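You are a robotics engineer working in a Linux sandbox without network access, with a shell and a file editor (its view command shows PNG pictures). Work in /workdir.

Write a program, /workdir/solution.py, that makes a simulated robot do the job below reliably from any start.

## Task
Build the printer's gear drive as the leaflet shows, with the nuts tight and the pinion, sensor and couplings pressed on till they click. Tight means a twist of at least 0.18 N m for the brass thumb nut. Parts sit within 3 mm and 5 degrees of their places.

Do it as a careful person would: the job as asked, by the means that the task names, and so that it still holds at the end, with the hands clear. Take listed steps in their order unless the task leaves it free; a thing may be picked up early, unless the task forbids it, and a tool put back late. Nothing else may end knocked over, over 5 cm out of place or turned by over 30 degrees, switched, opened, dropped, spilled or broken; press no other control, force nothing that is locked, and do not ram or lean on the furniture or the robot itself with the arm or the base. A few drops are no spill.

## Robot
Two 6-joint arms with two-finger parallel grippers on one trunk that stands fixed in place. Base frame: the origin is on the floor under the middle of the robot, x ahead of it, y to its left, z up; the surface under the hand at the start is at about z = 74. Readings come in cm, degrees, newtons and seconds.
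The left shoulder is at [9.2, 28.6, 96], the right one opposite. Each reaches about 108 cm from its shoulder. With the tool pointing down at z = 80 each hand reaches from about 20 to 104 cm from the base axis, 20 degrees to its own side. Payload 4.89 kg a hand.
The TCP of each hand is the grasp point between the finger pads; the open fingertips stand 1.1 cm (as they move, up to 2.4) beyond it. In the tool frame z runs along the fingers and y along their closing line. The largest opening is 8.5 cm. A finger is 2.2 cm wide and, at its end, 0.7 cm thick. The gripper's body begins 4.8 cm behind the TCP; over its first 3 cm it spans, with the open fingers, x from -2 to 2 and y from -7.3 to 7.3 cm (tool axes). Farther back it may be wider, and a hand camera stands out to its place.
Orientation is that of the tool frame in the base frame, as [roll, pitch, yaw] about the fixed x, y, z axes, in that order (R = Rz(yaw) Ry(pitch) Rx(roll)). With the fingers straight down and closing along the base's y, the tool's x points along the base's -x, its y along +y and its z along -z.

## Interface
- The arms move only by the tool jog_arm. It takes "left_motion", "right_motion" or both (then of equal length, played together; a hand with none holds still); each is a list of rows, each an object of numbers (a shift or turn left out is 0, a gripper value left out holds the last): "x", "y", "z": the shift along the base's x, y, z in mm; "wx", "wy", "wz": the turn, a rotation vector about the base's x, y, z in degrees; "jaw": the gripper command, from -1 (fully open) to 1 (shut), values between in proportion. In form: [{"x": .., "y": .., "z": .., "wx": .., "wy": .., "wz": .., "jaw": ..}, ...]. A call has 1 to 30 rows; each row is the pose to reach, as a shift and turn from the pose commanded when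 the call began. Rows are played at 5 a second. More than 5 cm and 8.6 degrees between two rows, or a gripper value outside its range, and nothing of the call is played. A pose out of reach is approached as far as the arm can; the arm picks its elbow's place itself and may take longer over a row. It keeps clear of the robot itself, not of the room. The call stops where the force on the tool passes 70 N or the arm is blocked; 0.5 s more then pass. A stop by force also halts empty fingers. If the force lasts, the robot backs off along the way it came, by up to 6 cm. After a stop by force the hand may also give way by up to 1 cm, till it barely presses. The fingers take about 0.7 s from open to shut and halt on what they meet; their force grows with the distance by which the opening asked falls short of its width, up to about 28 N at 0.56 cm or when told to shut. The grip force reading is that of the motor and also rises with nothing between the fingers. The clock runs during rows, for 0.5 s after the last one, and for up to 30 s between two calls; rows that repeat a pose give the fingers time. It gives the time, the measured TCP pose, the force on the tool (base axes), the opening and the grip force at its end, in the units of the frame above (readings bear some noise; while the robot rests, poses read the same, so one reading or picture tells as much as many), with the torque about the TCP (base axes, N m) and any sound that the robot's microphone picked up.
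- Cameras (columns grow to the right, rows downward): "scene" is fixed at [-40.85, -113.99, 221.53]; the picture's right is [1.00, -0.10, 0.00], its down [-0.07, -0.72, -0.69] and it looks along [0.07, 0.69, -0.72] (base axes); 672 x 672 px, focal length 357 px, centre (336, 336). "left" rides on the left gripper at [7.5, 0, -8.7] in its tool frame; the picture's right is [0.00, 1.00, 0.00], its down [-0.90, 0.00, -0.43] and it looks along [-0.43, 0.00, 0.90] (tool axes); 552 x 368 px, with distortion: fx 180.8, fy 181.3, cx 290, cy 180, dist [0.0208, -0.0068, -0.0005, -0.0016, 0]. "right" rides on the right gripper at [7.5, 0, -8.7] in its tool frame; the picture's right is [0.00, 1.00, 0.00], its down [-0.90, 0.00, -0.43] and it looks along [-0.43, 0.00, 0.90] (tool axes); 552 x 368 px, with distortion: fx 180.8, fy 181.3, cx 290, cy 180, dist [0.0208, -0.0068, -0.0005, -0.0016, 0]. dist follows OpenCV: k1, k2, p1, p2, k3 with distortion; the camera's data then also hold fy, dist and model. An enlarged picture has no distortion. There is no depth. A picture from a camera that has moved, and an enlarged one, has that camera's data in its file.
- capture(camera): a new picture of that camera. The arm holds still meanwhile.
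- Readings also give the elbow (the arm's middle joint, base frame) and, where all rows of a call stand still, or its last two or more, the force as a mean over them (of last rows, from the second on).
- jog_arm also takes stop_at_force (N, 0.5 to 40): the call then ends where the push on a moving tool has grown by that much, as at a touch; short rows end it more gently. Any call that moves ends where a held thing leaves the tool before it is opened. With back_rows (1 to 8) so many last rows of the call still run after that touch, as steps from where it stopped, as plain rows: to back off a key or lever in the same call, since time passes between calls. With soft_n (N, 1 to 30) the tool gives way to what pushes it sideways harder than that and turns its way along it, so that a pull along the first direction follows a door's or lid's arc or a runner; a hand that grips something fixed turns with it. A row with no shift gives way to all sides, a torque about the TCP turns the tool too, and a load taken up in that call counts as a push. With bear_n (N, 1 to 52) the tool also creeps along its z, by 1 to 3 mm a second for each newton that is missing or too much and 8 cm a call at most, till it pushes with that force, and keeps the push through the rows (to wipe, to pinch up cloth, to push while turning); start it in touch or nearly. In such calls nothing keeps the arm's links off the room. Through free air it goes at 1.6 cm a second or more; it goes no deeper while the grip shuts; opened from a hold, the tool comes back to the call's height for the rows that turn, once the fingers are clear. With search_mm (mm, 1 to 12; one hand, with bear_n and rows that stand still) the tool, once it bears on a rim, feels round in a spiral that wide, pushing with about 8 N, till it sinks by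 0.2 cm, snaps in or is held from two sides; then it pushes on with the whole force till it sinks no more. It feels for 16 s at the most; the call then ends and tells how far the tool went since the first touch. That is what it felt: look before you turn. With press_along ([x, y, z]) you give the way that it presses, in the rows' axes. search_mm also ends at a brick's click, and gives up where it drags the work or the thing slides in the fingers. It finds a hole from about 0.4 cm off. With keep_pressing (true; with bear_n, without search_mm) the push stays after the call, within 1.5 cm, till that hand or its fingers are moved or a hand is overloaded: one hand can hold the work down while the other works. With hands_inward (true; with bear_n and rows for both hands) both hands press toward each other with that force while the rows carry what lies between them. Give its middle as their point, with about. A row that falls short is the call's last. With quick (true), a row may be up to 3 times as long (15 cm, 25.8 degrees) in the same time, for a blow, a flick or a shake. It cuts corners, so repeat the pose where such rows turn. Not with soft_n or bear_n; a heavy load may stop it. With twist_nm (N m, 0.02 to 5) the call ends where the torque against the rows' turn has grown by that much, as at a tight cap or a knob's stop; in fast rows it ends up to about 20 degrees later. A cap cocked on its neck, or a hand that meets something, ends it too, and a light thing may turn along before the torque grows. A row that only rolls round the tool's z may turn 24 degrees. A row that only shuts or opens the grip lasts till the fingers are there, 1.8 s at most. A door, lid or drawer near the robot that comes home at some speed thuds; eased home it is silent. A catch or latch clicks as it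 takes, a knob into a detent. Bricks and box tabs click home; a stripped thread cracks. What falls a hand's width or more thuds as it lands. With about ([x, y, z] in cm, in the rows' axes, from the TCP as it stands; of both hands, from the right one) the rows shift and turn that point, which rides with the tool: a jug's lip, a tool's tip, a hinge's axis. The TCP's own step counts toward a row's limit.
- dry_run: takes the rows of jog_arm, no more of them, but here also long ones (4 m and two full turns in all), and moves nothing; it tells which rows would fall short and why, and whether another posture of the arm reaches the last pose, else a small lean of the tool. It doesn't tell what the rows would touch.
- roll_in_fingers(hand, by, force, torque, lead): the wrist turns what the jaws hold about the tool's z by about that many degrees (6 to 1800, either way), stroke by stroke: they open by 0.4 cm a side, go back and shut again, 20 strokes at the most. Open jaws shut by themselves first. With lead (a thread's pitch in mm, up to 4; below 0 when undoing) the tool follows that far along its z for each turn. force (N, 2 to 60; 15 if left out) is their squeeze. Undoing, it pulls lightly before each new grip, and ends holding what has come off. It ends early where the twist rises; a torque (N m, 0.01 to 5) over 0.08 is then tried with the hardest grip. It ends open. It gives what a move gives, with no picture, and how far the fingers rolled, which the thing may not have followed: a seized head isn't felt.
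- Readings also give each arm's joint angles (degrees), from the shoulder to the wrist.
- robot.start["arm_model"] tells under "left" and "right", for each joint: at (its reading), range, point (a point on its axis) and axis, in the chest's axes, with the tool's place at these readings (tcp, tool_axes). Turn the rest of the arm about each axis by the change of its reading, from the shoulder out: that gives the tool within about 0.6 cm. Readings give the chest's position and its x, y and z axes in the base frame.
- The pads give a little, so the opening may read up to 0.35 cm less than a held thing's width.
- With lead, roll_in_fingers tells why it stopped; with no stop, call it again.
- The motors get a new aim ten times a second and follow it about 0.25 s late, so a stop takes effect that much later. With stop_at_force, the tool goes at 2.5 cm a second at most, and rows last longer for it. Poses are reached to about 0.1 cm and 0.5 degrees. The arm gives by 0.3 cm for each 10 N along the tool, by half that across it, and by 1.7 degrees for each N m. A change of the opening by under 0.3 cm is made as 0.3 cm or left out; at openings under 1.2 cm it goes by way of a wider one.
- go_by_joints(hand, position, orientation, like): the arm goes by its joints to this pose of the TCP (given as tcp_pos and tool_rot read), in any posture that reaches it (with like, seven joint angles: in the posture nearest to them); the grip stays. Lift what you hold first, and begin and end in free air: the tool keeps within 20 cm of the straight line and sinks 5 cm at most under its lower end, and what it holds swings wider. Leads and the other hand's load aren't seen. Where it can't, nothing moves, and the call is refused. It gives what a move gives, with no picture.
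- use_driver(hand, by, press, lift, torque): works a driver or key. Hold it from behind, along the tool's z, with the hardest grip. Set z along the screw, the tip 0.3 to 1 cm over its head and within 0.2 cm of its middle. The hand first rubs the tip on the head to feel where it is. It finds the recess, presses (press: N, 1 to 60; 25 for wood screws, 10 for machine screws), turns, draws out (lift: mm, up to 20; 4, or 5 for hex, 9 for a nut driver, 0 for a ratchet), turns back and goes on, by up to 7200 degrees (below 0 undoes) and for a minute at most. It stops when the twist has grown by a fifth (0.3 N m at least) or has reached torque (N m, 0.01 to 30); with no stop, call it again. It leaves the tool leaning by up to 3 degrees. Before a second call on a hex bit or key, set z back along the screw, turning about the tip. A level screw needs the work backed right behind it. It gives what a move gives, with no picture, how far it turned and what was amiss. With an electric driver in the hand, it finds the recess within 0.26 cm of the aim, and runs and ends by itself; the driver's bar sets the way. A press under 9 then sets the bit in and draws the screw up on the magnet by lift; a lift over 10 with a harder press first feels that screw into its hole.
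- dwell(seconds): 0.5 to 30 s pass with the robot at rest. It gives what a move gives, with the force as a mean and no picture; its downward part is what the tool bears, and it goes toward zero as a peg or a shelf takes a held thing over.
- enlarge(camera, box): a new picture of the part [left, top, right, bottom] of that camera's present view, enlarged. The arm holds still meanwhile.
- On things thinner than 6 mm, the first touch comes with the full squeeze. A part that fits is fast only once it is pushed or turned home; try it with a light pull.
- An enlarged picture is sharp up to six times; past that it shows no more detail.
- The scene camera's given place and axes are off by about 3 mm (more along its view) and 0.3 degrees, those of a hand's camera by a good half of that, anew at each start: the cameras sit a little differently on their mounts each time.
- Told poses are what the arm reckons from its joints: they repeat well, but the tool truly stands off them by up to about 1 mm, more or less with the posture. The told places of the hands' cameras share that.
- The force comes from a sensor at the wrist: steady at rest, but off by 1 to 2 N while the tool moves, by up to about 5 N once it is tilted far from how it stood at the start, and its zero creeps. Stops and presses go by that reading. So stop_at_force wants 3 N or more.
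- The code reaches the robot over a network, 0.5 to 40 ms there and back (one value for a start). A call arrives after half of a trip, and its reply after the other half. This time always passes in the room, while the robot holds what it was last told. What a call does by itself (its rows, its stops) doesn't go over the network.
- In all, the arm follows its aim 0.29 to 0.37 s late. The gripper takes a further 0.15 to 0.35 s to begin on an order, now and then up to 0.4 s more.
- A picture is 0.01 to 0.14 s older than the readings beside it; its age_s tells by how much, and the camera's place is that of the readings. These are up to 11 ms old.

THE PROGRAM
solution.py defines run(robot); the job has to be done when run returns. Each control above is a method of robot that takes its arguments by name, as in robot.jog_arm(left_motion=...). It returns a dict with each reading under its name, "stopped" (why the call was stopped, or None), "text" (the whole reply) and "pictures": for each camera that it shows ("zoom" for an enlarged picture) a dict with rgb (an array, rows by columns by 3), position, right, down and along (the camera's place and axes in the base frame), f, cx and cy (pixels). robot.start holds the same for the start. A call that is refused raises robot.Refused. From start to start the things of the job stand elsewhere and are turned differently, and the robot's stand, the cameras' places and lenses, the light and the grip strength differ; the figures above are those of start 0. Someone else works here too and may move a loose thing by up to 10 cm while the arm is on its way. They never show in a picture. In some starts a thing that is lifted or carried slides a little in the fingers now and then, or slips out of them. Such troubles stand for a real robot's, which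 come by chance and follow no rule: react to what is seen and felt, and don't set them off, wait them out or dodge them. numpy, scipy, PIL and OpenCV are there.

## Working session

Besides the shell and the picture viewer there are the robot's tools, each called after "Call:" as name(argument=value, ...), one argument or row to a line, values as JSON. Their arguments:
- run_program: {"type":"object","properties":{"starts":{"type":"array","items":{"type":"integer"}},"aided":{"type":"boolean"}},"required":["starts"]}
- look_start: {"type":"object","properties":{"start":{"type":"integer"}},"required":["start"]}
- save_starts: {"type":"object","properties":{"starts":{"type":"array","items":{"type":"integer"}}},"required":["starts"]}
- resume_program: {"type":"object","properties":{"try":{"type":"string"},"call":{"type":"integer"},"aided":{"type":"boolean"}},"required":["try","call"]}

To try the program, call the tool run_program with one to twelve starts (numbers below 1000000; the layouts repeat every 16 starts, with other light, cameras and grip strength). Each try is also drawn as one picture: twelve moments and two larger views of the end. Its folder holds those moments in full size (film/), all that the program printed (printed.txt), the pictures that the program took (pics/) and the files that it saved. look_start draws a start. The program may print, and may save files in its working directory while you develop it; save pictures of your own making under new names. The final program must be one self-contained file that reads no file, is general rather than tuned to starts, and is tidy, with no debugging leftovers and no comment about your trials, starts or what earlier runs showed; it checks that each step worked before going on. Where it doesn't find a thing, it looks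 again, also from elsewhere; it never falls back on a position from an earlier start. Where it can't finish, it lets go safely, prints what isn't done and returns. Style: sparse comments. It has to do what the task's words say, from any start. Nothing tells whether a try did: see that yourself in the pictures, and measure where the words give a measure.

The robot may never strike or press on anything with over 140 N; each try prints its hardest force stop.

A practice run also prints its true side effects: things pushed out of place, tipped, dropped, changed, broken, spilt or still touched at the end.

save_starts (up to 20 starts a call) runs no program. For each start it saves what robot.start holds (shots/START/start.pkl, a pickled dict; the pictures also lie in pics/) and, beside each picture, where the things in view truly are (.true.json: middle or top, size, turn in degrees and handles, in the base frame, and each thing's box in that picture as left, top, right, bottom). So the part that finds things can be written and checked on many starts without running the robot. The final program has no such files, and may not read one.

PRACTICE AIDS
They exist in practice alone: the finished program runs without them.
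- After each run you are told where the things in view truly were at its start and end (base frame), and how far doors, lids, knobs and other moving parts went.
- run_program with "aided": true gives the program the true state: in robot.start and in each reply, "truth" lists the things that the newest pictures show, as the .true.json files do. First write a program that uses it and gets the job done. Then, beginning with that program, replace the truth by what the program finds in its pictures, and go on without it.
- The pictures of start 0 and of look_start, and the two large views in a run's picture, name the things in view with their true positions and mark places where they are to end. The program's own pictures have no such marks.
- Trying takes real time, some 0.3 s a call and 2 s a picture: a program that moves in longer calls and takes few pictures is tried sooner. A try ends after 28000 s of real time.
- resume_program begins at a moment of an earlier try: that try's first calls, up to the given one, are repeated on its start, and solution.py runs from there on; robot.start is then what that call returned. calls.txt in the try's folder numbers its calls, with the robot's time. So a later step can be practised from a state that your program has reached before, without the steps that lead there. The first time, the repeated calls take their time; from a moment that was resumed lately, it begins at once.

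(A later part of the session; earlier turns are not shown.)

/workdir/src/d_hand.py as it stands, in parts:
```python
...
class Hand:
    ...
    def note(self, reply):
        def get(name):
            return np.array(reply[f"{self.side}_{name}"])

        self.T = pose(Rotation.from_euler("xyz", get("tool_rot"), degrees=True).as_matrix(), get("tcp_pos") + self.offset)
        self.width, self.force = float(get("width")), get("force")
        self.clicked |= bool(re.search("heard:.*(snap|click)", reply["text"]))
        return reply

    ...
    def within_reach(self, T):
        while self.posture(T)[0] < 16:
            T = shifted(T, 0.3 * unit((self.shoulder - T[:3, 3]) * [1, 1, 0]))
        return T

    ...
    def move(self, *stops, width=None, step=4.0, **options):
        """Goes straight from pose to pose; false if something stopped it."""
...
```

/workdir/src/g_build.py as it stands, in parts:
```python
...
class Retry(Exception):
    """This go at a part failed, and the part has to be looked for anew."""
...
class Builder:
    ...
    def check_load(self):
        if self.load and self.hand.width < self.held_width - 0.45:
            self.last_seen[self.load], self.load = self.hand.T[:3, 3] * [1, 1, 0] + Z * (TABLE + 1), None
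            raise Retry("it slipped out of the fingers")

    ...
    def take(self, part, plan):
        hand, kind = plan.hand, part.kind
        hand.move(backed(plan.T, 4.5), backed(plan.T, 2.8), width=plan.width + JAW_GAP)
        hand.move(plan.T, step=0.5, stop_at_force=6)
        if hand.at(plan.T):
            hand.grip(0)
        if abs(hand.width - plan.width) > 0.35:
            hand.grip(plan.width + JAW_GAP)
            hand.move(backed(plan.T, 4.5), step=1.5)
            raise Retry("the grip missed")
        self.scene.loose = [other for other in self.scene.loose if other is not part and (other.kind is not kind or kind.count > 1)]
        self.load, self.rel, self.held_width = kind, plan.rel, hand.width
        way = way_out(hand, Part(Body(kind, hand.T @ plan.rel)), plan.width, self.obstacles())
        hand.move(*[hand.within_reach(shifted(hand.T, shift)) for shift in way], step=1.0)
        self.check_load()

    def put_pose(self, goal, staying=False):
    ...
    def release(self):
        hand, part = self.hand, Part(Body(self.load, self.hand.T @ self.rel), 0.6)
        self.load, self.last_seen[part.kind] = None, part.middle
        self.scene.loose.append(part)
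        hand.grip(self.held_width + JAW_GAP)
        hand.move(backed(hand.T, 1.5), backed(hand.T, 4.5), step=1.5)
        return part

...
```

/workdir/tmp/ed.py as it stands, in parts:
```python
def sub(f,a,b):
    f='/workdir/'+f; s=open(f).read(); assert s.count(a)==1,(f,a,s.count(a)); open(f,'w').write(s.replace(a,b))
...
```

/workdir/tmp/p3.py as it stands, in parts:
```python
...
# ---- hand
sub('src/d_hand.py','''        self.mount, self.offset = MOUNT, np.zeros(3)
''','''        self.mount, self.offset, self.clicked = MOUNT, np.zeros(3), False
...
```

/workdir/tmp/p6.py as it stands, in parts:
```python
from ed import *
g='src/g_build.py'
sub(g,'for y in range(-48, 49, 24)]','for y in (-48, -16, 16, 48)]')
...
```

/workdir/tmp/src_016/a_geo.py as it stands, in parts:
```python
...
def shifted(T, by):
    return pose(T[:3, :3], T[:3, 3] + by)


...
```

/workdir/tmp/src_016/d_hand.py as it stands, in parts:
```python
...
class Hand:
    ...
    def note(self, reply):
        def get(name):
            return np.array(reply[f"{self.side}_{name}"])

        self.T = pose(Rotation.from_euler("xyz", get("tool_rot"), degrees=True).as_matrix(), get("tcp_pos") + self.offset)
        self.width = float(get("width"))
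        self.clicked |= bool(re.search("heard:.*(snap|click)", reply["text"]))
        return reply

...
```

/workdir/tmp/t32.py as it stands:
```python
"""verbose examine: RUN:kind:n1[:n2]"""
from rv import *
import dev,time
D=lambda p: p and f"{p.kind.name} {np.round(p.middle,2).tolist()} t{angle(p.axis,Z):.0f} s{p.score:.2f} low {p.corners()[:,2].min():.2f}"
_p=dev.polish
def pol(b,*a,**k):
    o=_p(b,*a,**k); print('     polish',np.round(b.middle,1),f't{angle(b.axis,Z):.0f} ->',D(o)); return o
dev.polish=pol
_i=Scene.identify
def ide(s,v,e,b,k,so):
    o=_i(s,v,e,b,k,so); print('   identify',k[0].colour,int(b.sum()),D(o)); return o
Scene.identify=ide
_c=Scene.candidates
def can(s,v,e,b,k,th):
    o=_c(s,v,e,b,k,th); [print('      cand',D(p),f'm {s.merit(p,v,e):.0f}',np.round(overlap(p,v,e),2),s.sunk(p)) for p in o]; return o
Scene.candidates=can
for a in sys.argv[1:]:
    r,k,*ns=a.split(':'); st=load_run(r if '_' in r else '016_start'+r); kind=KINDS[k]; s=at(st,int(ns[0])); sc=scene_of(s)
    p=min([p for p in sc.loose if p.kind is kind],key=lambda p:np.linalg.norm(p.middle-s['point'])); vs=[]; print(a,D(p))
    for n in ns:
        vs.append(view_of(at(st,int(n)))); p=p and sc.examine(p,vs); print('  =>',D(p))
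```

```bash
cd /workdir/tmp && python3 - <<'E'
from ed import *
sub('src/d_hand.py','''        self.width, self.force = float(get("width")), get("force")
''','''        self.width = float(get("width"))
''')
sub('src/g_build.py','''        hand.move(*[hand.within_reach(shifted(hand.T, shift)) for shift in way], step=1.0)
        self.check_load()
''','''        free = hand.move(*[hand.within_reach(shifted(hand.T, shift)) for shift in way], step=1.0, stop_at_force=10)
        self.check_load()
        if not free and hand.T[2, 3] < plan.T[2, 3] + 2.5:
            self.release()
            raise Retry("it is caught on something")
''')
E
ls ../runs/017_start55/pics | head -5; python3 t32.py 017_start55:sleeve:4 | cut -c1-160 | head -40
```

```text
430_zoom.json
430_zoom.png
432_zoom.json
432_zoom.png
434_zoom.json
count differs 14 13
017_start55:sleeve:4 sleeve [78.49, 8.88, 77.69] t93 s0.65 low 76.93
      cand cover [77.8, 10.7, 75.93] t3 s0.24 low 74.21 m 1 [   0.33 1337.6 ] True
      cand cover [77.66, 10.73, 75.95] t1 s0.19 low 74.61 m 0 [   0.34 1242.4 ] True
      cand cover [78.87, 11.93, 80.93] t1 s0.16 low 79.61 m 0 [  0.17 974.6 ] False
      cand cover [77.28, 12.95, 75.95] t1 s0.17 low 74.50 m 0 [   0.34 1330.6 ] True
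   identify green 3242 None
   identify green 694 None
      cand nut [77.57, 10.38, 80.14] t77 s0.29 low 78.80 m 40 [   0.57 2563.8 ] False
      cand nut [77.52, 10.43, 79.22] t89 s0.28 low 77.90 m 40 [   0.61 2504.4 ] False
      cand nut [77.33, 10.6, 78.65] t1 s0.25 low 77.89 m 36 [   0.44 2454.4 ] False
      cand nut [77.57, 10.51, 80.15] t76 s0.24 low 78.80 m 23 [   0.53 2467.6 ] False
   identify yellow 2750 None
   identify yellow 358 None
      cand sleeve [75.21, 8.64, 81.26] t32 s0.30 low 79.71 m 91 [   0.92 5275.7 ] False
      cand sleeve [75.37, 9.1, 80.39] t92 s0.32 low 79.65 m 85 [   0.89 2879.58] False
      cand sleeve [75.36, 9.1, 80.4] t88 s0.31 low 79.65 m 80 [   0.89 2874.44] False
      cand sleeve [75.28, 9.09, 79.49] t92 s0.32 low 78.74 m 79 [   0.9  2607.94] False
   identify grey 15559 None
      cand sleeve [78.76, 19.48, 75.98] t1 s0.27 low 74.57 m 41 [   1.  2127.5] False
      cand sleeve [78.81, 19.36, 75.3] t89 s0.29 low 74.58 m 31 [   0.99 1321.5 ] False
      cand sleeve [78.77, 19.62, 74.71] t89 s0.29 low 74.00 m 28 [   0.99 1261.  ] False
      cand sleeve [81.83, 20.83, 75.32] t91 s0.28 low 74.59 m 23 [   1.  1153.5] False
   identify grey 15443 None
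      cand sleeve [85.35, 5.0, 80.39] t90 s0.30 low 79.69 m 16 [  0.35 618.87] False
      cand sleeve [84.6, 4.42, 81.09] t2 s0.19 low 79.66 m 11 [   0.5  1480.44] False
      cand sleeve [85.41, 4.6, 81.26] t30 s0.20 low 79.69 m 7 [   0.53 1516.5 ] False
      cand sleeve [84.93, 4.43, 81.23] t14 s0.18 low 79.70 m 6 [   0.55 1554.  ] False
   identify grey 1237 None
      cand sleeve [85.4, 4.93, 80.39] t92 s0.27 low 79.66 m 11 [  0.36 624.3 ] False
      cand sleeve [85.4, 4.93, 80.39] t89 s0.27 low 79.66 m 11 [  0.36 619.32] False
      cand sleeve [85.7, 4.81, 79.49] t91 s0.27 low 78.76 m 10 [  0.36 565.79] False
      cand sleeve [85.37, 4.45, 81.26] t32 s0.19 low 79.69 m 7 [   0.54 1577.  ] False
      cand coupling [85.47, 5.76, 80.58] t90 s0.38 low 79.69 m 1 [  0.11 299.  ] False
      cand coupling [86.15, 5.37, 78.78] t89 s0.35 low 77.86 m 1 [  0.14 314.4 ] False
      cand coupling [85.85, 5.5, 79.68] t88 s0.34 low 78.76 m 1 [  0.13 314.6 ] False
      cand coupling [85.77, 5.36, 78.95] t15 s0.31 low 77.90 m 1 [  0.15 313.4 ] False
   identify grey 493 None
      cand sleeve [85.49, 6.5, 78.56] t31 s0.38 low 77.00 m 27 [  0.39 771.16] False
      cand sleeve [84.88, 7.29, 79.46] t29 s0.31 low 77.90 m 18 [  0.38 889.44] False
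```

```bash
cd /workdir && ls && wc -l src/*.py && cat build.sh && cat tmp/inj.py && cat tmp/x4.py && cat tmp/debug.py | head -80
```

```text
__pycache__
build.sh
pics
runs
shots
solution.py
src
start0
tmp
  212 src/a_geo.py
  104 src/b_parts.py
  187 src/c_see.py
  136 src/d_hand.py
  373 src/e_scene.py
  240 src/f_plan.py
  428 src/g_build.py
 1680 total
#!/bin/bash
# ./build.sh -> final; ./build.sh tmp/debug.py [more.py] -> with hooks
cd /workdir; cat src/[a-y]_*.py "$@" > solution.py; python3 -m py_compile solution.py && wc -l solution.py
INJECT = {50: range(0, 20), 51: range(0, 20), 52: range(2, 20), 53: range(4, 20), 54: range(4, 20), 55: range(6, 20), 56: range(8, 20), 57: range(11, 20), 58: range(11, 20), 59: range(14, 20)}

ATTEMPTS = 6
LIMIT[0] = 7800
_START = int(os.getcwd().split("start")[-1]); _rs = np.random.RandomState(_START); _dropped = set(); _lower = Builder.lower_on
def _drop(b, kind, place):
    if STEPS.index((kind.name, place)) in INJECT.get(_START, ()) and (kind.name, place) not in _dropped:
        _dropped.add((kind.name, place)); h = b.hand
        T = b.put_pose(seat_goal(kind, b.seat(kind, place)))
        if T is not None:
            way = (h.T - T)[:3, 3] * [1, 1, 0]; far = np.linalg.norm(way); way /= far
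            T = shifted(T, Z * (5.7 - SEAT_HEIGHTS.get(kind.name, 0)) + way * _rs.uniform(0, 8))
            b.travel(h.within_reach(shifted(T, way * 5))); w = b.held_width; b.load, k = None, b.load
            h.jog([shifted(T, way * d) for d in (4, 2, 0, -2)], w + 1.2); h.move(shifted(h.T, Z * 4)); h.grip(0)
            b.load = k; say("  INJECTED", _f(apply(inv(b.scene.frame.T), h.T[:3, 3]))); b.check_load()
    return _lower(b, kind, place)
Builder.lower_on = _drop


import os, pickle, time, traceback
_log = open("log.txt", "w", buffering=1); _dump = open("states.pkl", "wb"); _T0 = time.time(); _B = []; _N = [0, 0.0]; LIMIT = [5400]
def say(*a): print(f"[{_N[0]} {_N[1]:.0f}s {time.time() - _T0:.0f}r]", *a, file=_log)
def _f(v, n=2): return np.round(np.asarray(v, float), n).tolist()
def _desc(p): return f"{p.shape.name} {_f(p.middle)} tilt {angle(p.axis, Z):.0f} sc {getattr(p, 'score', 0):.2f}"
class _Robot:
    def __init__(self, r): self.r, self.start, self.Refused = r, r.start, r.Refused
    def __getattr__(self, name):
        def call(**k):
            if time.time() - _T0 > LIMIT[0]: raise RuntimeError('time limit')
            rep = getattr(self.r, name)(**k); _N[0] += 1; _N[1] = rep.get("time_s", _N[1])
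            side = "left" if "left_motion" in k or k.get("hand") == "left" else "right"
            extra = [l for l in rep["text"].split("\n") if not l.startswith(("left_", "right_", "chest", "time_s")) and "joints allow" not in l]
            opts = {a: b for a, b in k.items() if not a.endswith("_motion") and a != "press_along"}
            if name != "enlarge" and (extra or opts):
                say("    ", name, side, opts, _f(rep[side + "_tcp_pos"]), "F", _f(rep[side + "_force"], 1), "Tz", rep[side + "_torque"][2], "w", rep[side + "_width"], " | ".join(extra).replace("the commanded pose", "tcp")[:400])
            return rep
        return call
def _wrap(owner, name, after=None, before=None):
    old = getattr(owner, name) if isinstance(owner, type) else owner[name]
    def new(*a, **k):
        if before: before(*a, **k)
        t = time.process_time()
        try: out = old(*a, **k)
        except (Retry, Stuck) as e:
            if not getattr(e, "said", 0): say("!!", name, e); e.said = 1
            raise
        if after: after(out, time.process_time() - t, *a, **k)
        return out
    setattr(owner, name, new) if isinstance(owner, type) else owner.__setitem__(name, new)
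def _state(view, dt, hand, point, span):
    b = _B[0]; sc = b.scene; P = lambda ps: [(p.kind.name, p.T, p.score) for p in ps]
    pickle.dump(dict(n=_N[0], side=hand.side, tool=hand.T, width=hand.width, T=view.T, f=view.f, c=view.centre, point=point, span=span, frame=sc.frame and sc.frame.T, loose=P(sc.loose), mounted=P(sc.mounted),
                     boards=[(BOARDS.index(x.shape), x.T) for x in sc.boards], leaflet=sc.leaflet and sc.leaflet.T, load=b.load and b.load.name, rel=b.rel), _dump); _dump.flush()
_wrap(Hand, "look", _state)
_wrap(Builder, "__init__", lambda o, dt, b, r: _B.append(b))
_wrap(Builder, "prepare", lambda o, dt, b: say("prepared", _f(b.scene.frame.T[:3, 3]), [_f(h.offset) for h in b.hands], "missing", [(k.name, b.scene.missing(k)) for k in KINDS.values() if b.scene.missing(k)], f"cpu {dt:.0f}"))
_wrap(Builder, "mount", None, lambda b, k, p: say("==", k.name, p))
_wrap(Scene, "examine", lambda o, dt, s, p, v: say("  examine", len(v), _desc(o) if o else "GONE " + _desc(p), f"cpu {dt:.1f}"))
_wrap(globals(), "plan_grasp", lambda o, dt, *a: say("  plan", o and (o.hand.side, o.goal.name, f"cost {o.cost:.2f} w {o.width} tilt {tilt(o.T):.0f} lean {tilt(inv(o.rel)):.0f} tip {_f(apply(inv(o.rel), Z * tip_reach(o.width)))}"), f"cpu {dt:.1f}"))
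_rel = [None]
_wrap(Builder, "see_load", lambda o, dt, b: say("  load", f"w {b.held_width}", _f(apply(b.rel, b.load.middle) - apply(_rel[0], b.load.middle)), _f(rotvec(b.rel[:3, :3] @ _rel[0][:3, :3].T), 1)), lambda b: _rel.__setitem__(0, b.rel))
_wrap(Scene, "track_frame", lambda o, dt, s, *a: say("  frame", _f(s.frame.T[:2, 3]), _f(rotvec(s.frame.T[:3, :3])[2]), f"sc {o:.2f}"))
_wrap(Scene, "find_frame", lambda o, dt, s, *a: say("  find_frame", _f(o[0]), o[1] and _f(o[1].T[:3, 3])))
_wrap(Builder, "release", lambda o, dt, b: say("  released", _f(apply(inv(b.scene.frame.T), o.T[:3, 3])), f"tilt {angle(o.axis, Z):.0f}"))
def _shown(o, dt, b, part, place, felt):
    n = len(b.scene.mounted); v = b.overview.view; nxt = [Part(Body(KINDS[k], b.seat(KINDS[k], p))) for k, p in STEPS[n:n + 1]]
    say("  verified", part.kind.name, _f(b.scene.shows(b.scene.mounted[-1], v)), "absent", [(q.kind.name, _f(b.scene.shows(q, v))) for q in nxt]); v.blurs.clear()
_wrap(Builder, "verify", _shown)
_wrap(Builder, "review", lambda o, dt, b, k: say("  review", [_desc(p) for p in b.scene.loose if np.linalg.norm(p.middle - b.scene.frame.T[:3, 3]) < 17], f"cpu {dt:.1f}"))
_wrap(Builder, "find", lambda o, dt, b, k, a: a and say("  found", _desc(o), "missing", b.scene.missing(k)))
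for _n in ("pick", "lower_on", "push_home", "tighten", "set_down", "travel", "inspect", "approach", "calibrate", "fit_part"): _wrap(Builder, _n)
_run = run
def run(robot):
    try: _run(_Robot(robot))
    except Exception: say(traceback.format_exc()); print(traceback.format_exc()[-600:])
    import resource; say("end cpu", round(time.process_time()), "MB", resource.getrusage(0).ru_maxrss // 1024)
```

```bash
cd /workdir && ./build.sh && cd tmp && timeout 500 python fake.py 0 10 2>&1 | tail -20 | cut -c1-200
```

```text
1680 solution.py
    sensor [ 77.4 -35.1  74.9] 108 ('right', 'stand', 'cost 7.90 w 2.6 tilt 48 lean 60 tip [0.35 0.   1.24] gap 0.25') 0.1
      COLL -0.0 [86.953 10.066 80.222]
      COLL -0.0 [86.953 10.066 80.972]
    pinion [ 82.3 -35.3  74.8] 95 ('right', 'lay', 'cost 12.31 w 1.5 tilt 10 lean 105 tip [0.08 0.   0.33] gap 0.07') 0.0
    pinion [65.2  0.8 74.7] 95 ('right', 'stand', 'cost 7.78 w 1.2 tilt 57 lean 38 tip [-0.43  0.    1.03] gap 0.20') 0.6
      COLL -0.0 [80.792  7.179 83.12 ]
      COLL -0.0 [80.792  7.179 83.87 ]
  rows time 553 cpu 25
layout 10
    sensor [ 78.4 -41.5  75.2] 90 ('right', 'stand', 'cost 7.88 w 2.6 tilt 30 lean 60 tip [0.35 0.   1.24] gap 0.31') 0.0
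    pinion [ 79.2 -46.6  75.5] 92 ('right', 'stand', 'cost 8.55 w 1.2 tilt 41 lean 52 tip [0.31 0.   1.38] gap 0.21') 0.2
    idler [99.4 28.7 75.5] 21 ('left', 'stand', 'cost 5.94 w 1.2 tilt 18 lean 38 tip [0.46 0.   1.84] gap 0.75') 0.1
    main [86.4 23.2 75.9] 0 ('left', 'seat', 'cost 3.21 w 1.2 tilt 7 lean 7 tip [-0.55  0.    2.  ] gap 1.01') 0.3
    step [95.4 18.9 75.9] 0 ('left', 'stand', 'cost 6.26 w 1.2 tilt 13 lean 13 tip [0.1  0.   2.24] gap 1.96') 0.2
    bridge [75.9 36.  75.9] 0 ('left', 'seat', 'cost 3.77 w 1.2 tilt 13 lean 13 tip [0.1  0.   2.24] gap 1.96') 0.3
    fuser [82.3 38.  75.6] 50 ('left', 'seat', 'cost 3.07 w 1.2 tilt 44 lean 7 tip [0.05 0.   2.07] gap 0.71') 0.1
      COLL -0.0 [85.834 -7.796 83.12 ]
      COLL -0.0 [85.834 -7.796 83.87 ]
    coupling [ 62.6 -32.6  74.8] 0 ('right', 'seat', 'cost 3.43 w 1.8 tilt 13 lean 13 tip [0.19 0.   0.52] gap 0.27') 0.5
  rows time 589 cpu 37
```

```bash
cd /workdir && cat src/g_build.py
```

```text
ATTEMPTS = 10
OPEN, NUT_WIDTH = 8.5, 2.6
Overview = namedtuple("Overview", "hand T view frame")


class Retry(Exception):
    """This go at a part failed, and the part has to be looked for anew."""


class Stuck(Exception):
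    """The job can't go on."""


def tips_at(points, width, leans=(0,)):
    """Tool poses of every turn with the fingertips at one of these points."""
    turns = [pose(turn(axis, lean)) @ SPINS @ pose(DOWN) for lean in leans for axis in circle(8 if lean else 1)]
    return np.concatenate([pose(p=point) @ backed(np.concatenate(turns), tip_reach(width)) for point in points])


class Builder:
    def __init__(self, robot):
        self.robot, self.scene = robot, Scene()
        self.left, self.right = self.hands = Hand(robot, "left"), Hand(robot, "right")
        self.hand, self.overview = None, None
        self.load, self.rel, self.held_width = None, None, 0.0
        self.last_seen = {}

    # Moving

    def obstacles(self, but=None):
        return Obstacles(self.scene.bodies(but) if self.scene.frame else [])

    def park(self, hand):
        home = pose(DOWN, (48, hand.sign * 52, 105))
        for _ in range(3):
            if hand.move(*route(hand, home, hand.width, self.obstacles())):
                return
            hand.move(shifted(hand.T, (-6, 0, 3)))
        raise Stuck(f"the {hand.side} arm can't get out of the way")

    def use(self, hand):
        if self.hand not in (hand, None):
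            self.park(self.hand)
        self.hand = hand

    def travel(self, goal, width=None):
        load = apply(self.rel, self.load.skin) if self.load else None
        size = self.held_width if self.load else max(self.hand.width, width or 0)
        clear = self.hand.move(*route(self.hand, goal, size, self.obstacles(), load), width=width, step=2.5 if self.load else 4)
        self.check_load()
        if not clear:
            raise Retry("the arm was stopped on its way")

    def approach(self, poses, width, part=None, hands=None):
        """Brings a hand to just short of whichever of these poses it takes best, and tells that pose."""
        obstacles, options = self.obstacles(part), []
        for hand in hands or self.hands:
            costs = hand.strain(poses, 3) + (tilt(poses) / 10) ** 2 + turned(poses, hand.T) / 100 + (hand is not self.hand)
            options.append((hand, *cheapest(costs, lambda i: obstacles.crowding(hand, poses[i], width, wanted=0.8))))
        hand, i, _ = min(options, key=lambda option: option[2])
        if i is None:
            raise Retry("the place can't be reached")
        self.use(hand)
        self.travel(backed(poses[i], 3.5), width and width + JAW_GAP)
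        return poses[i]

    def check_load(self):
        if self.load and self.hand.width < self.held_width - 0.45:
            self.last_seen[self.load], self.load = self.hand.T[:3, 3] * [1, 1, 0] + Z * (TABLE + 1), None
            raise Retry("it slipped out of the fingers")

    # Looking

    def inspect(self, point, span, distance, hand=None, width=OPEN, **wishes):
        """A picture of the point from above, by the given hand or by the one that gets there best."""
        obstacles = self.obstacles()
        options = [(one, *viewpoint(one, point, distance, obstacles, **wishes)) for one in ([hand] if hand else self.hands)]
        hand, T, _ = min(options, key=lambda option: option[2] + 0.6 * (option[0] is not self.hand))
        if T is None:
            raise Retry("the place can't be looked at")
        self.use(hand)
        self.travel(T, width)
        return hand.look(point, span)

    def survey(self, hand, height):
        self.use(hand)
        views = []
        for x, y in ((62, 45), (90, 45), (90, 15), (62, 15)):
            self.travel(pose(DOWN, (min(84, x + 5), y * hand.sign, height)), OPEN)
            views.append(hand.look(np.array([x, y * hand.sign, TABLE]), height - 69))
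            self.scene.classify(views[-1])
        return views

    def locate_frame(self, view):
        scene = self.scene
        if scene.track_frame(view) > FRAME_SEEN:
            return
        view = self.inspect(scene.frame.T[:3, 3], 36, 34, self.hand, yaws=range(-30, 31, 15))
        if scene.track_frame(view) < FRAME_SEEN:
            scene.classify(view)
            score, frame = scene.find_frame([view])
            if score > FRAME_SEEN:
                scene.move_frame(frame)
                scene.track_frame(view)

    def oversee(self):
        """A picture of the whole frame, which is kept to show later what has fallen on it."""
        view = self.inspect(self.scene.frame.T[:3, 3] + Z, 25, 25, self.hand, yaws=(-15, 0, 15))
        hand, T = self.hand, self.hand.T
        self.locate_frame(view)
        return Overview(hand, T, view, self.scene.frame.T)

    def review(self, kind):
        """Looks for what has come to lie on and round the frame since the last step."""
        then = self.overview
        self.use(then.hand)
        self.travel(then.T, OPEN)
        view = then.hand.look(then.frame[:3, 3] + Z, 25)
        self.locate_frame(view)
        view.compare(then.view, then.frame @ inv(self.scene.frame.T))
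        self.scene.scan(view, kind)

    def calibrate(self, hand, views, first):
        """Measures the hand's height on the plate and its camera's place on the frame, and corrects its earlier views."""
        scene = self.scene
        close = [self.inspect(scene.frame.T[:3, 3], 22, 24, hand, yaws=(yaw - 15, yaw, yaw + 15)) for yaw in (-75, 0, 75)]
        score, rough = fit_sheet([FRAME], scene.frame.T, close[1:2], (0,))
        if score < 0.5:
            raise Retry("the frame isn't where it was seen")
        spots = [(x, y, 1.2) for x, y in ((-5.8, 5), (-5.8, -6), (5.8, 5), (5.8, -7), (-4, 11), (4, -0.8))]
        T = self.approach(tips_at(apply(scene.frame.T, spots), 0), 0, hands=[hand])
        hand.move(T, step=1.5)
        hand.move(shifted(T, -Z * 2.2), step=0.15, stop_at_force=3)
        offset = Z * (PLATE + tip_reach(0) - hand.T[2, 3])
        hand.move(shifted(T, Z * 5), step=2)
        if abs(offset[2]) > 0.5:
            raise Retry("the plate wasn't felt")
        for view in close:
            view.T = shifted(view.T, offset)
        seen, twist = calibrate(at_height(rough, PLATE), close)
        if first:
            scene.frame = seen
        gap = scene.frame.T[:3, 3] - seen.T[:3, 3]
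        offset += gap * (np.linalg.norm(gap) < 0.4)
        hand.offset, hand.mount, hand.T = hand.offset + offset, hand.mount @ twist, shifted(hand.T, offset)
        for view in views:
            view.T = shifted(view.T @ twist, offset)

    def prepare(self):
        scene = self.scene
        self.park(self.left)
        for height in (102, 110, 106):
            try:
                right, left = self.survey(self.right, height), self.survey(self.left, height)
                score, frame = max(scene.find_frame(left), scene.find_frame(right), key=lambda found: found[0])
                if score < 0.45:
                    raise Retry("the frame wasn't found")
                scene.frame = frame
                scene.find_fixtures(right + left)
                self.calibrate(self.left, left, True)
                self.calibrate(self.right, right, False)
                scene.find_fixtures(right + left)
                for view in left + right:
                    scene.scan(view)
                self.overview = self.oversee()
                return
            except Retry as why:
                print(f"Looking round: {why}")
        raise Stuck("the frame couldn't be made out")

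    def find(self, kind, attempt):
        """A loose part of this kind. While one is missing, the table is searched, beginning where one was last."""
        last = self.last_seen.get(kind, self.scene.frame.T[:3, 3])
        grid = [self.scene.frame.T[:3, 3] + [x, y, -2] for x in (-24, -6, 12) for y in (-48, -16, 16, 48)]
        for spot in [last] + sorted(grid, key=lambda spot: np.linalg.norm(spot - last)):
            if self.scene.missing(kind) <= 0:
                break
            try:
                yaws = range(60, 121, 15) if attempt % 3 == 2 else range(-30, 31, 15)
                self.scene.scan(self.inspect(spot, 26, 30, yaws=yaws), kind)
            except Retry:
                continue
        known = [part for part in self.scene.loose if part.kind is kind]
        if not known:
            raise Retry("it wasn't found")
        return max(known, key=lambda part: min(part.score, 0.7) + 0.1 * part.axis[2] + 0.5 * (part.middle[2] > PLATE)
                   + 0.2 * attempt * np.random.random())

    # Handling a part

    def seat(self, kind, place):
        return self.scene.frame.T @ pose(p=(*PLACES[place][:2], SEAT_HEIGHTS.get(kind.name, 0)))

    def pick(self, kind, place, attempt, done):
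        """Finds a part and takes it; tells where it is to be put."""
        def plan_for(part, staying=False):
            obstacles = self.obstacles(part)
            goals = [seat_goal(kind, self.seat(kind, place)), table_goal("stand", part, obstacles, 4 + 3 * done.count("stand"))]
            if part.axis[2] < 0.8:
                goals.append(table_goal("lay", part, obstacles, 7.7 + 4 * done.count("lay")))
            return plan_grasp(self.hands, self.hand, part, goals, obstacles, staying, 0.3 * attempt)

        def examined(part, views):
            self.last_seen[kind] = part.middle
            part = self.scene.examine(part, views)
            if not part:
                raise Retry("it isn't where it was seen")
            if plan := plan_for(part, len(views) > 1):
                return part, plan
            if len(views) == 1:
                return examined(part, views + [self.inspect(part.middle, span, max(18, span), self.hand, slants=(35, 45))])
            self.drag(part)
            raise Retry("it can't be gripped as it lies")

        part = self.find(kind, attempt)
        plan, span, views = plan_for(part), max(12, 2.3 * kind.radius), []
        for tries in range(4):
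            if not views or plan.hand is not self.hand:
                wishes = {"hand": plan.hand, "like": plan.T} if plan and (attempt < 2 or views) else {}
                views = [self.inspect(part.middle, span, max(20, span), width=5, **wishes)]
                part, plan = examined(part, views)
            if plan.hand is self.hand or tries > 0:
                self.use(plan.hand)
                self.travel(backed(plan.T, 4.5), plan.width + JAW_GAP)
                part, plan = examined(part, views + [plan.hand.look(part.middle, span - 2)])
                if plan.hand is self.hand and turned(plan.T, self.hand.T) < 25:
                    break
        else:
            self.use(plan.hand)
            self.travel(backed(plan.T, 4.5), plan.width + JAW_GAP)
        self.take(part, plan)
        return plan.goal

    def drag(self, part):
        """Draws a part into the open, with the shut fingertips on its top."""
        skin = apply(part.T, part.kind.skin)
        top = skin[skin[:, 2] > skin[:, 2].max() - 0.15].mean(0)
        T = self.approach(tips_at([top, *(top + 0.4 * circle(6))], 0, (0, 12)), 0, part)
        hand = self.hand
        hand.move(shifted(T, 0.8 * Z), step=1.5)
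        hand.move(shifted(T, -0.8 * Z), step=0.15, stop_at_force=3)
        slide, T = way_to_open(hand, part, self.obstacles(part)), shifted(hand.T, -0.1 * Z)
        hand.move(T)
        hand.move(shifted(T, slide), step=0.4, stop_at_force=6)
        hand.move(shifted(hand.T, 4 * Z), step=1.5)

    def take(self, part, plan):
        hand, kind = plan.hand, part.kind
        hand.move(backed(plan.T, 4.5), backed(plan.T, 2.8), width=plan.width + JAW_GAP)
        hand.move(plan.T, step=0.5, stop_at_force=6)
        if hand.at(plan.T):
            hand.grip(0)
        if abs(hand.width - plan.width) > 0.35:
            hand.grip(plan.width + JAW_GAP)
            hand.move(backed(plan.T, 4.5), step=1.5)
            raise Retry("the grip missed")
        self.scene.loose = [other for other in self.scene.loose if other is not part and (other.kind is not kind or kind.count > 1)]
        self.load, self.rel, self.held_width = kind, plan.rel, hand.width
        way = way_out(hand, Part(Body(kind, hand.T @ plan.rel)), plan.width, self.obstacles())
        free = hand.move(*[hand.within_reach(shifted(hand.T, shift)) for shift in way], step=1.0, stop_at_force=10)
        self.check_load()
        if not free and hand.T[2, 3] < plan.T[2, 3] + 2.5:
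            self.release()
            raise Retry("it is caught on something")

    def put_pose(self, goal, staying=False):
        return put_pose(self.hand, self.load, self.rel, self.held_width, goal, self.obstacles(), 7, staying)[0]

    def see_load(self):
        """Measures how the part lies in the fingers; tells the picture."""
        hand, kind = self.hand, self.load
        held = Body(kind, hand.T @ self.rel)
        view = hand.look(held.middle - Z, max(12, 2.3 * kind.radius))
        self.check_load()
        held = polish(held, [view], leeway=(2, 8, 2, 0.12, 0.05, 0.25), axes=hand.T[:3, :3], margin=0.09)
        if held.score > 0.35:
            self.rel = inv(hand.T) @ held.T
        view.covers.append(Body(kind.coloured, hand.T @ self.rel))
        return view

    def release(self):
        hand, part = self.hand, Part(Body(self.load, self.hand.T @ self.rel), 0.6)
        self.load, self.last_seen[part.kind] = None, part.middle
        self.scene.loose.append(part)
        hand.grip(self.held_width + JAW_GAP)
        hand.move(backed(hand.T, 1.5), backed(hand.T, 4.5), step=1.5)
        return part

    def set_down(self, goal):
        T = self.put_pose(goal)
        if T is None:
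            raise Retry("there's no way to set it down")
        self.travel(shifted(T, Z * 2.5))
        self.see_load()
        better = self.put_pose(goal, True)
        T = T if better is None else better
        self.hand.move(shifted(T, Z * 2.5), shifted(T, Z * 0.6), step=2)
        self.hand.move(shifted(T, -Z * 0.15), step=0.15, stop_at_force=3)
        self.check_load()
        self.release()

    def put_aside(self):
        """Leaves the hand empty and in free air."""
        if self.load:
            self.hand.move(shifted(self.hand.T, Z * 3), step=1.5)
            part = Body(self.load, self.hand.T @ self.rel)
            for lift, name in itertools.product((0, 0.6, 1.5), ("stand", "lay")):
                try:
                    return self.load and self.set_down(table_goal(name, part, self.obstacles(), lift=lift))
                except Retry:
                    continue
        if self.load:
            self.release()

    # Fitting a part

    def lower_on(self, kind, place):
        """Brings the held part over its pin and feels it on."""
        def seat_pose(staying):
            T = self.put_pose(seat_goal(kind, self.seat(kind, place)), staying)
            if T is None:
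                raise Retry("it can't be brought to its place as it is held")
            return T

        hand, rise = self.hand, PLACES[place][2] - SEAT_HEIGHTS.get(kind.name, 0)
        hand.clicked = False
        self.travel(shifted(seat_pose(False), Z * (rise + 1.0)))
        for _ in range(3):
            if self.scene.track_frame(self.see_load()) < 0.8 * FRAME_SEEN:
                raise Retry("the frame isn't where it was seen")
            T = seat_pose(True)
            hand.move(shifted(T, Z * (rise + 1.0)), shifted(T, Z * (rise + 0.25)), step=1.0)
            self.check_load()
            hand.jog([hand.T] * 3, bear_n=6, search_mm=4, press_along=[0, 0, -1])
            self.check_load()
            left = hand.T[2, 3] - T[2, 3]
            if -0.5 < left < (rise - 0.12 if kind.name in PRESSED else 0.85 if kind.name == "nut" else 0.3):
                return
            hand.move(shifted(hand.T, Z * (rise + 1.0 - left)), step=1.0)
        raise Retry("it didn't go on")

    def push_home(self, part, place):
        """Presses on the part's top with the shut fingertips."""
        top = self.seat(part.kind, place)[:3, 3] + Z * part.kind.height
        T = self.approach(tips_at([top + Z], 0, (0, 6, 12, 18)), 0, part)
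        self.hand.clicked = False
        self.hand.move(T, step=1.5)
        self.hand.press((8, 18, 26, 34, 40))
        self.hand.move(backed(T, 3.5), step=1.5)
        if not self.hand.clicked:
            raise Retry("it didn't click")

    def tighten(self, nut, place):
        def over_stud(z):
            return np.r_[self.seat(nut.kind, place)[:2, 3], z]

        T = self.approach(tips_at([over_stud(nut.T[2, 3] + 0.45)], NUT_WIDTH), NUT_WIDTH, nut)
        hand, lowest, tight = self.hand, PLATE + COVER_TOP + 0.4 + tip_reach(NUT_WIDTH), False
        for _ in range(8):
            self.scene.track_frame(hand.look(nut.middle, 16), [nut])
            T = pose(T[:3, :3], over_stud(np.clip(hand.T[2, 3], lowest, max(lowest, T[2, 3]))))
            hand.move(T, width=NUT_WIDTH + JAW_GAP, step=1.0)
            reply = hand.note(self.robot.roll_in_fingers(hand=hand.side, by=1800, force=20, torque=0.27, lead=1.0))
            if tight := "torque asked" in (reply["stopped"] or ""):
                break
        hand.move(shifted(hand.T, Z * 4.5), width=NUT_WIDTH + JAW_GAP, step=1.5)
        if not tight:
            raise Stuck("a nut doesn't come tight")

    def verify(self, part, place, felt):
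        """Enters the part as fitted, if it was felt to take hold or is seen in its place."""
        scene, seated = self.scene, Part(Body(part.kind, self.seat(part.kind, place)))
        scene.loose.remove(part)
        scene.mounted.append(seated)
        overview = self.oversee()
        if not (felt or scene.shows(seated, overview.view) > 0.42):
            scene.mounted.pop()
            raise Retry("it isn't seen in its place")
        self.overview = overview
        if sum(other.kind is part.kind for other in scene.mounted) == part.kind.count:
            scene.loose = [other for other in scene.loose if other.kind is not part.kind]

    def fit_part(self, kind, place, attempt):
        done = []
        while (goal := self.pick(kind, place, attempt, done)).name != "seat":
            self.set_down(goal)
            done.append(goal.name)
            if len(done) > 4:
                raise Retry("it can't be turned the right way up")
        self.lower_on(kind, place)
        if kind.name in PRESSED:
            self.hand.press((14, 19, 25))
        part = self.release()
        if kind.name == "nut":
            self.tighten(part, place)
        elif kind.name in PRESSED and not self.hand.clicked:
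            self.push_home(part, place)
        self.verify(part, place, kind.name in PRESSED + ("nut",))

    def mount(self, kind, place):
        before = len(self.scene.mounted)
        for attempt in range(ATTEMPTS):
            try:
                if attempt:
                    self.review(kind)
                self.fit_part(kind, place, attempt)
            except Retry as why:
                print(f"{kind.name} for {place}: {why}")
                self.put_aside()
            if len(self.scene.mounted) > before:
                return
        raise Stuck(f"the {kind.name} couldn't be fitted")


def run(robot):
    builder, steps = Builder(robot), list(STEPS)
    try:
        builder.prepare()
        while steps:
            builder.mount(KINDS[steps[0][0]], steps[0][1])
            steps.pop(0)
    except (Stuck, Retry, robot.Refused) as why:
        print(f"Stopped: {why}. Not done:", ", ".join(f"{name} ({place})" for name, place in steps))
        builder.put_aside()
    if builder.hand:
        builder.park(builder.hand)
```

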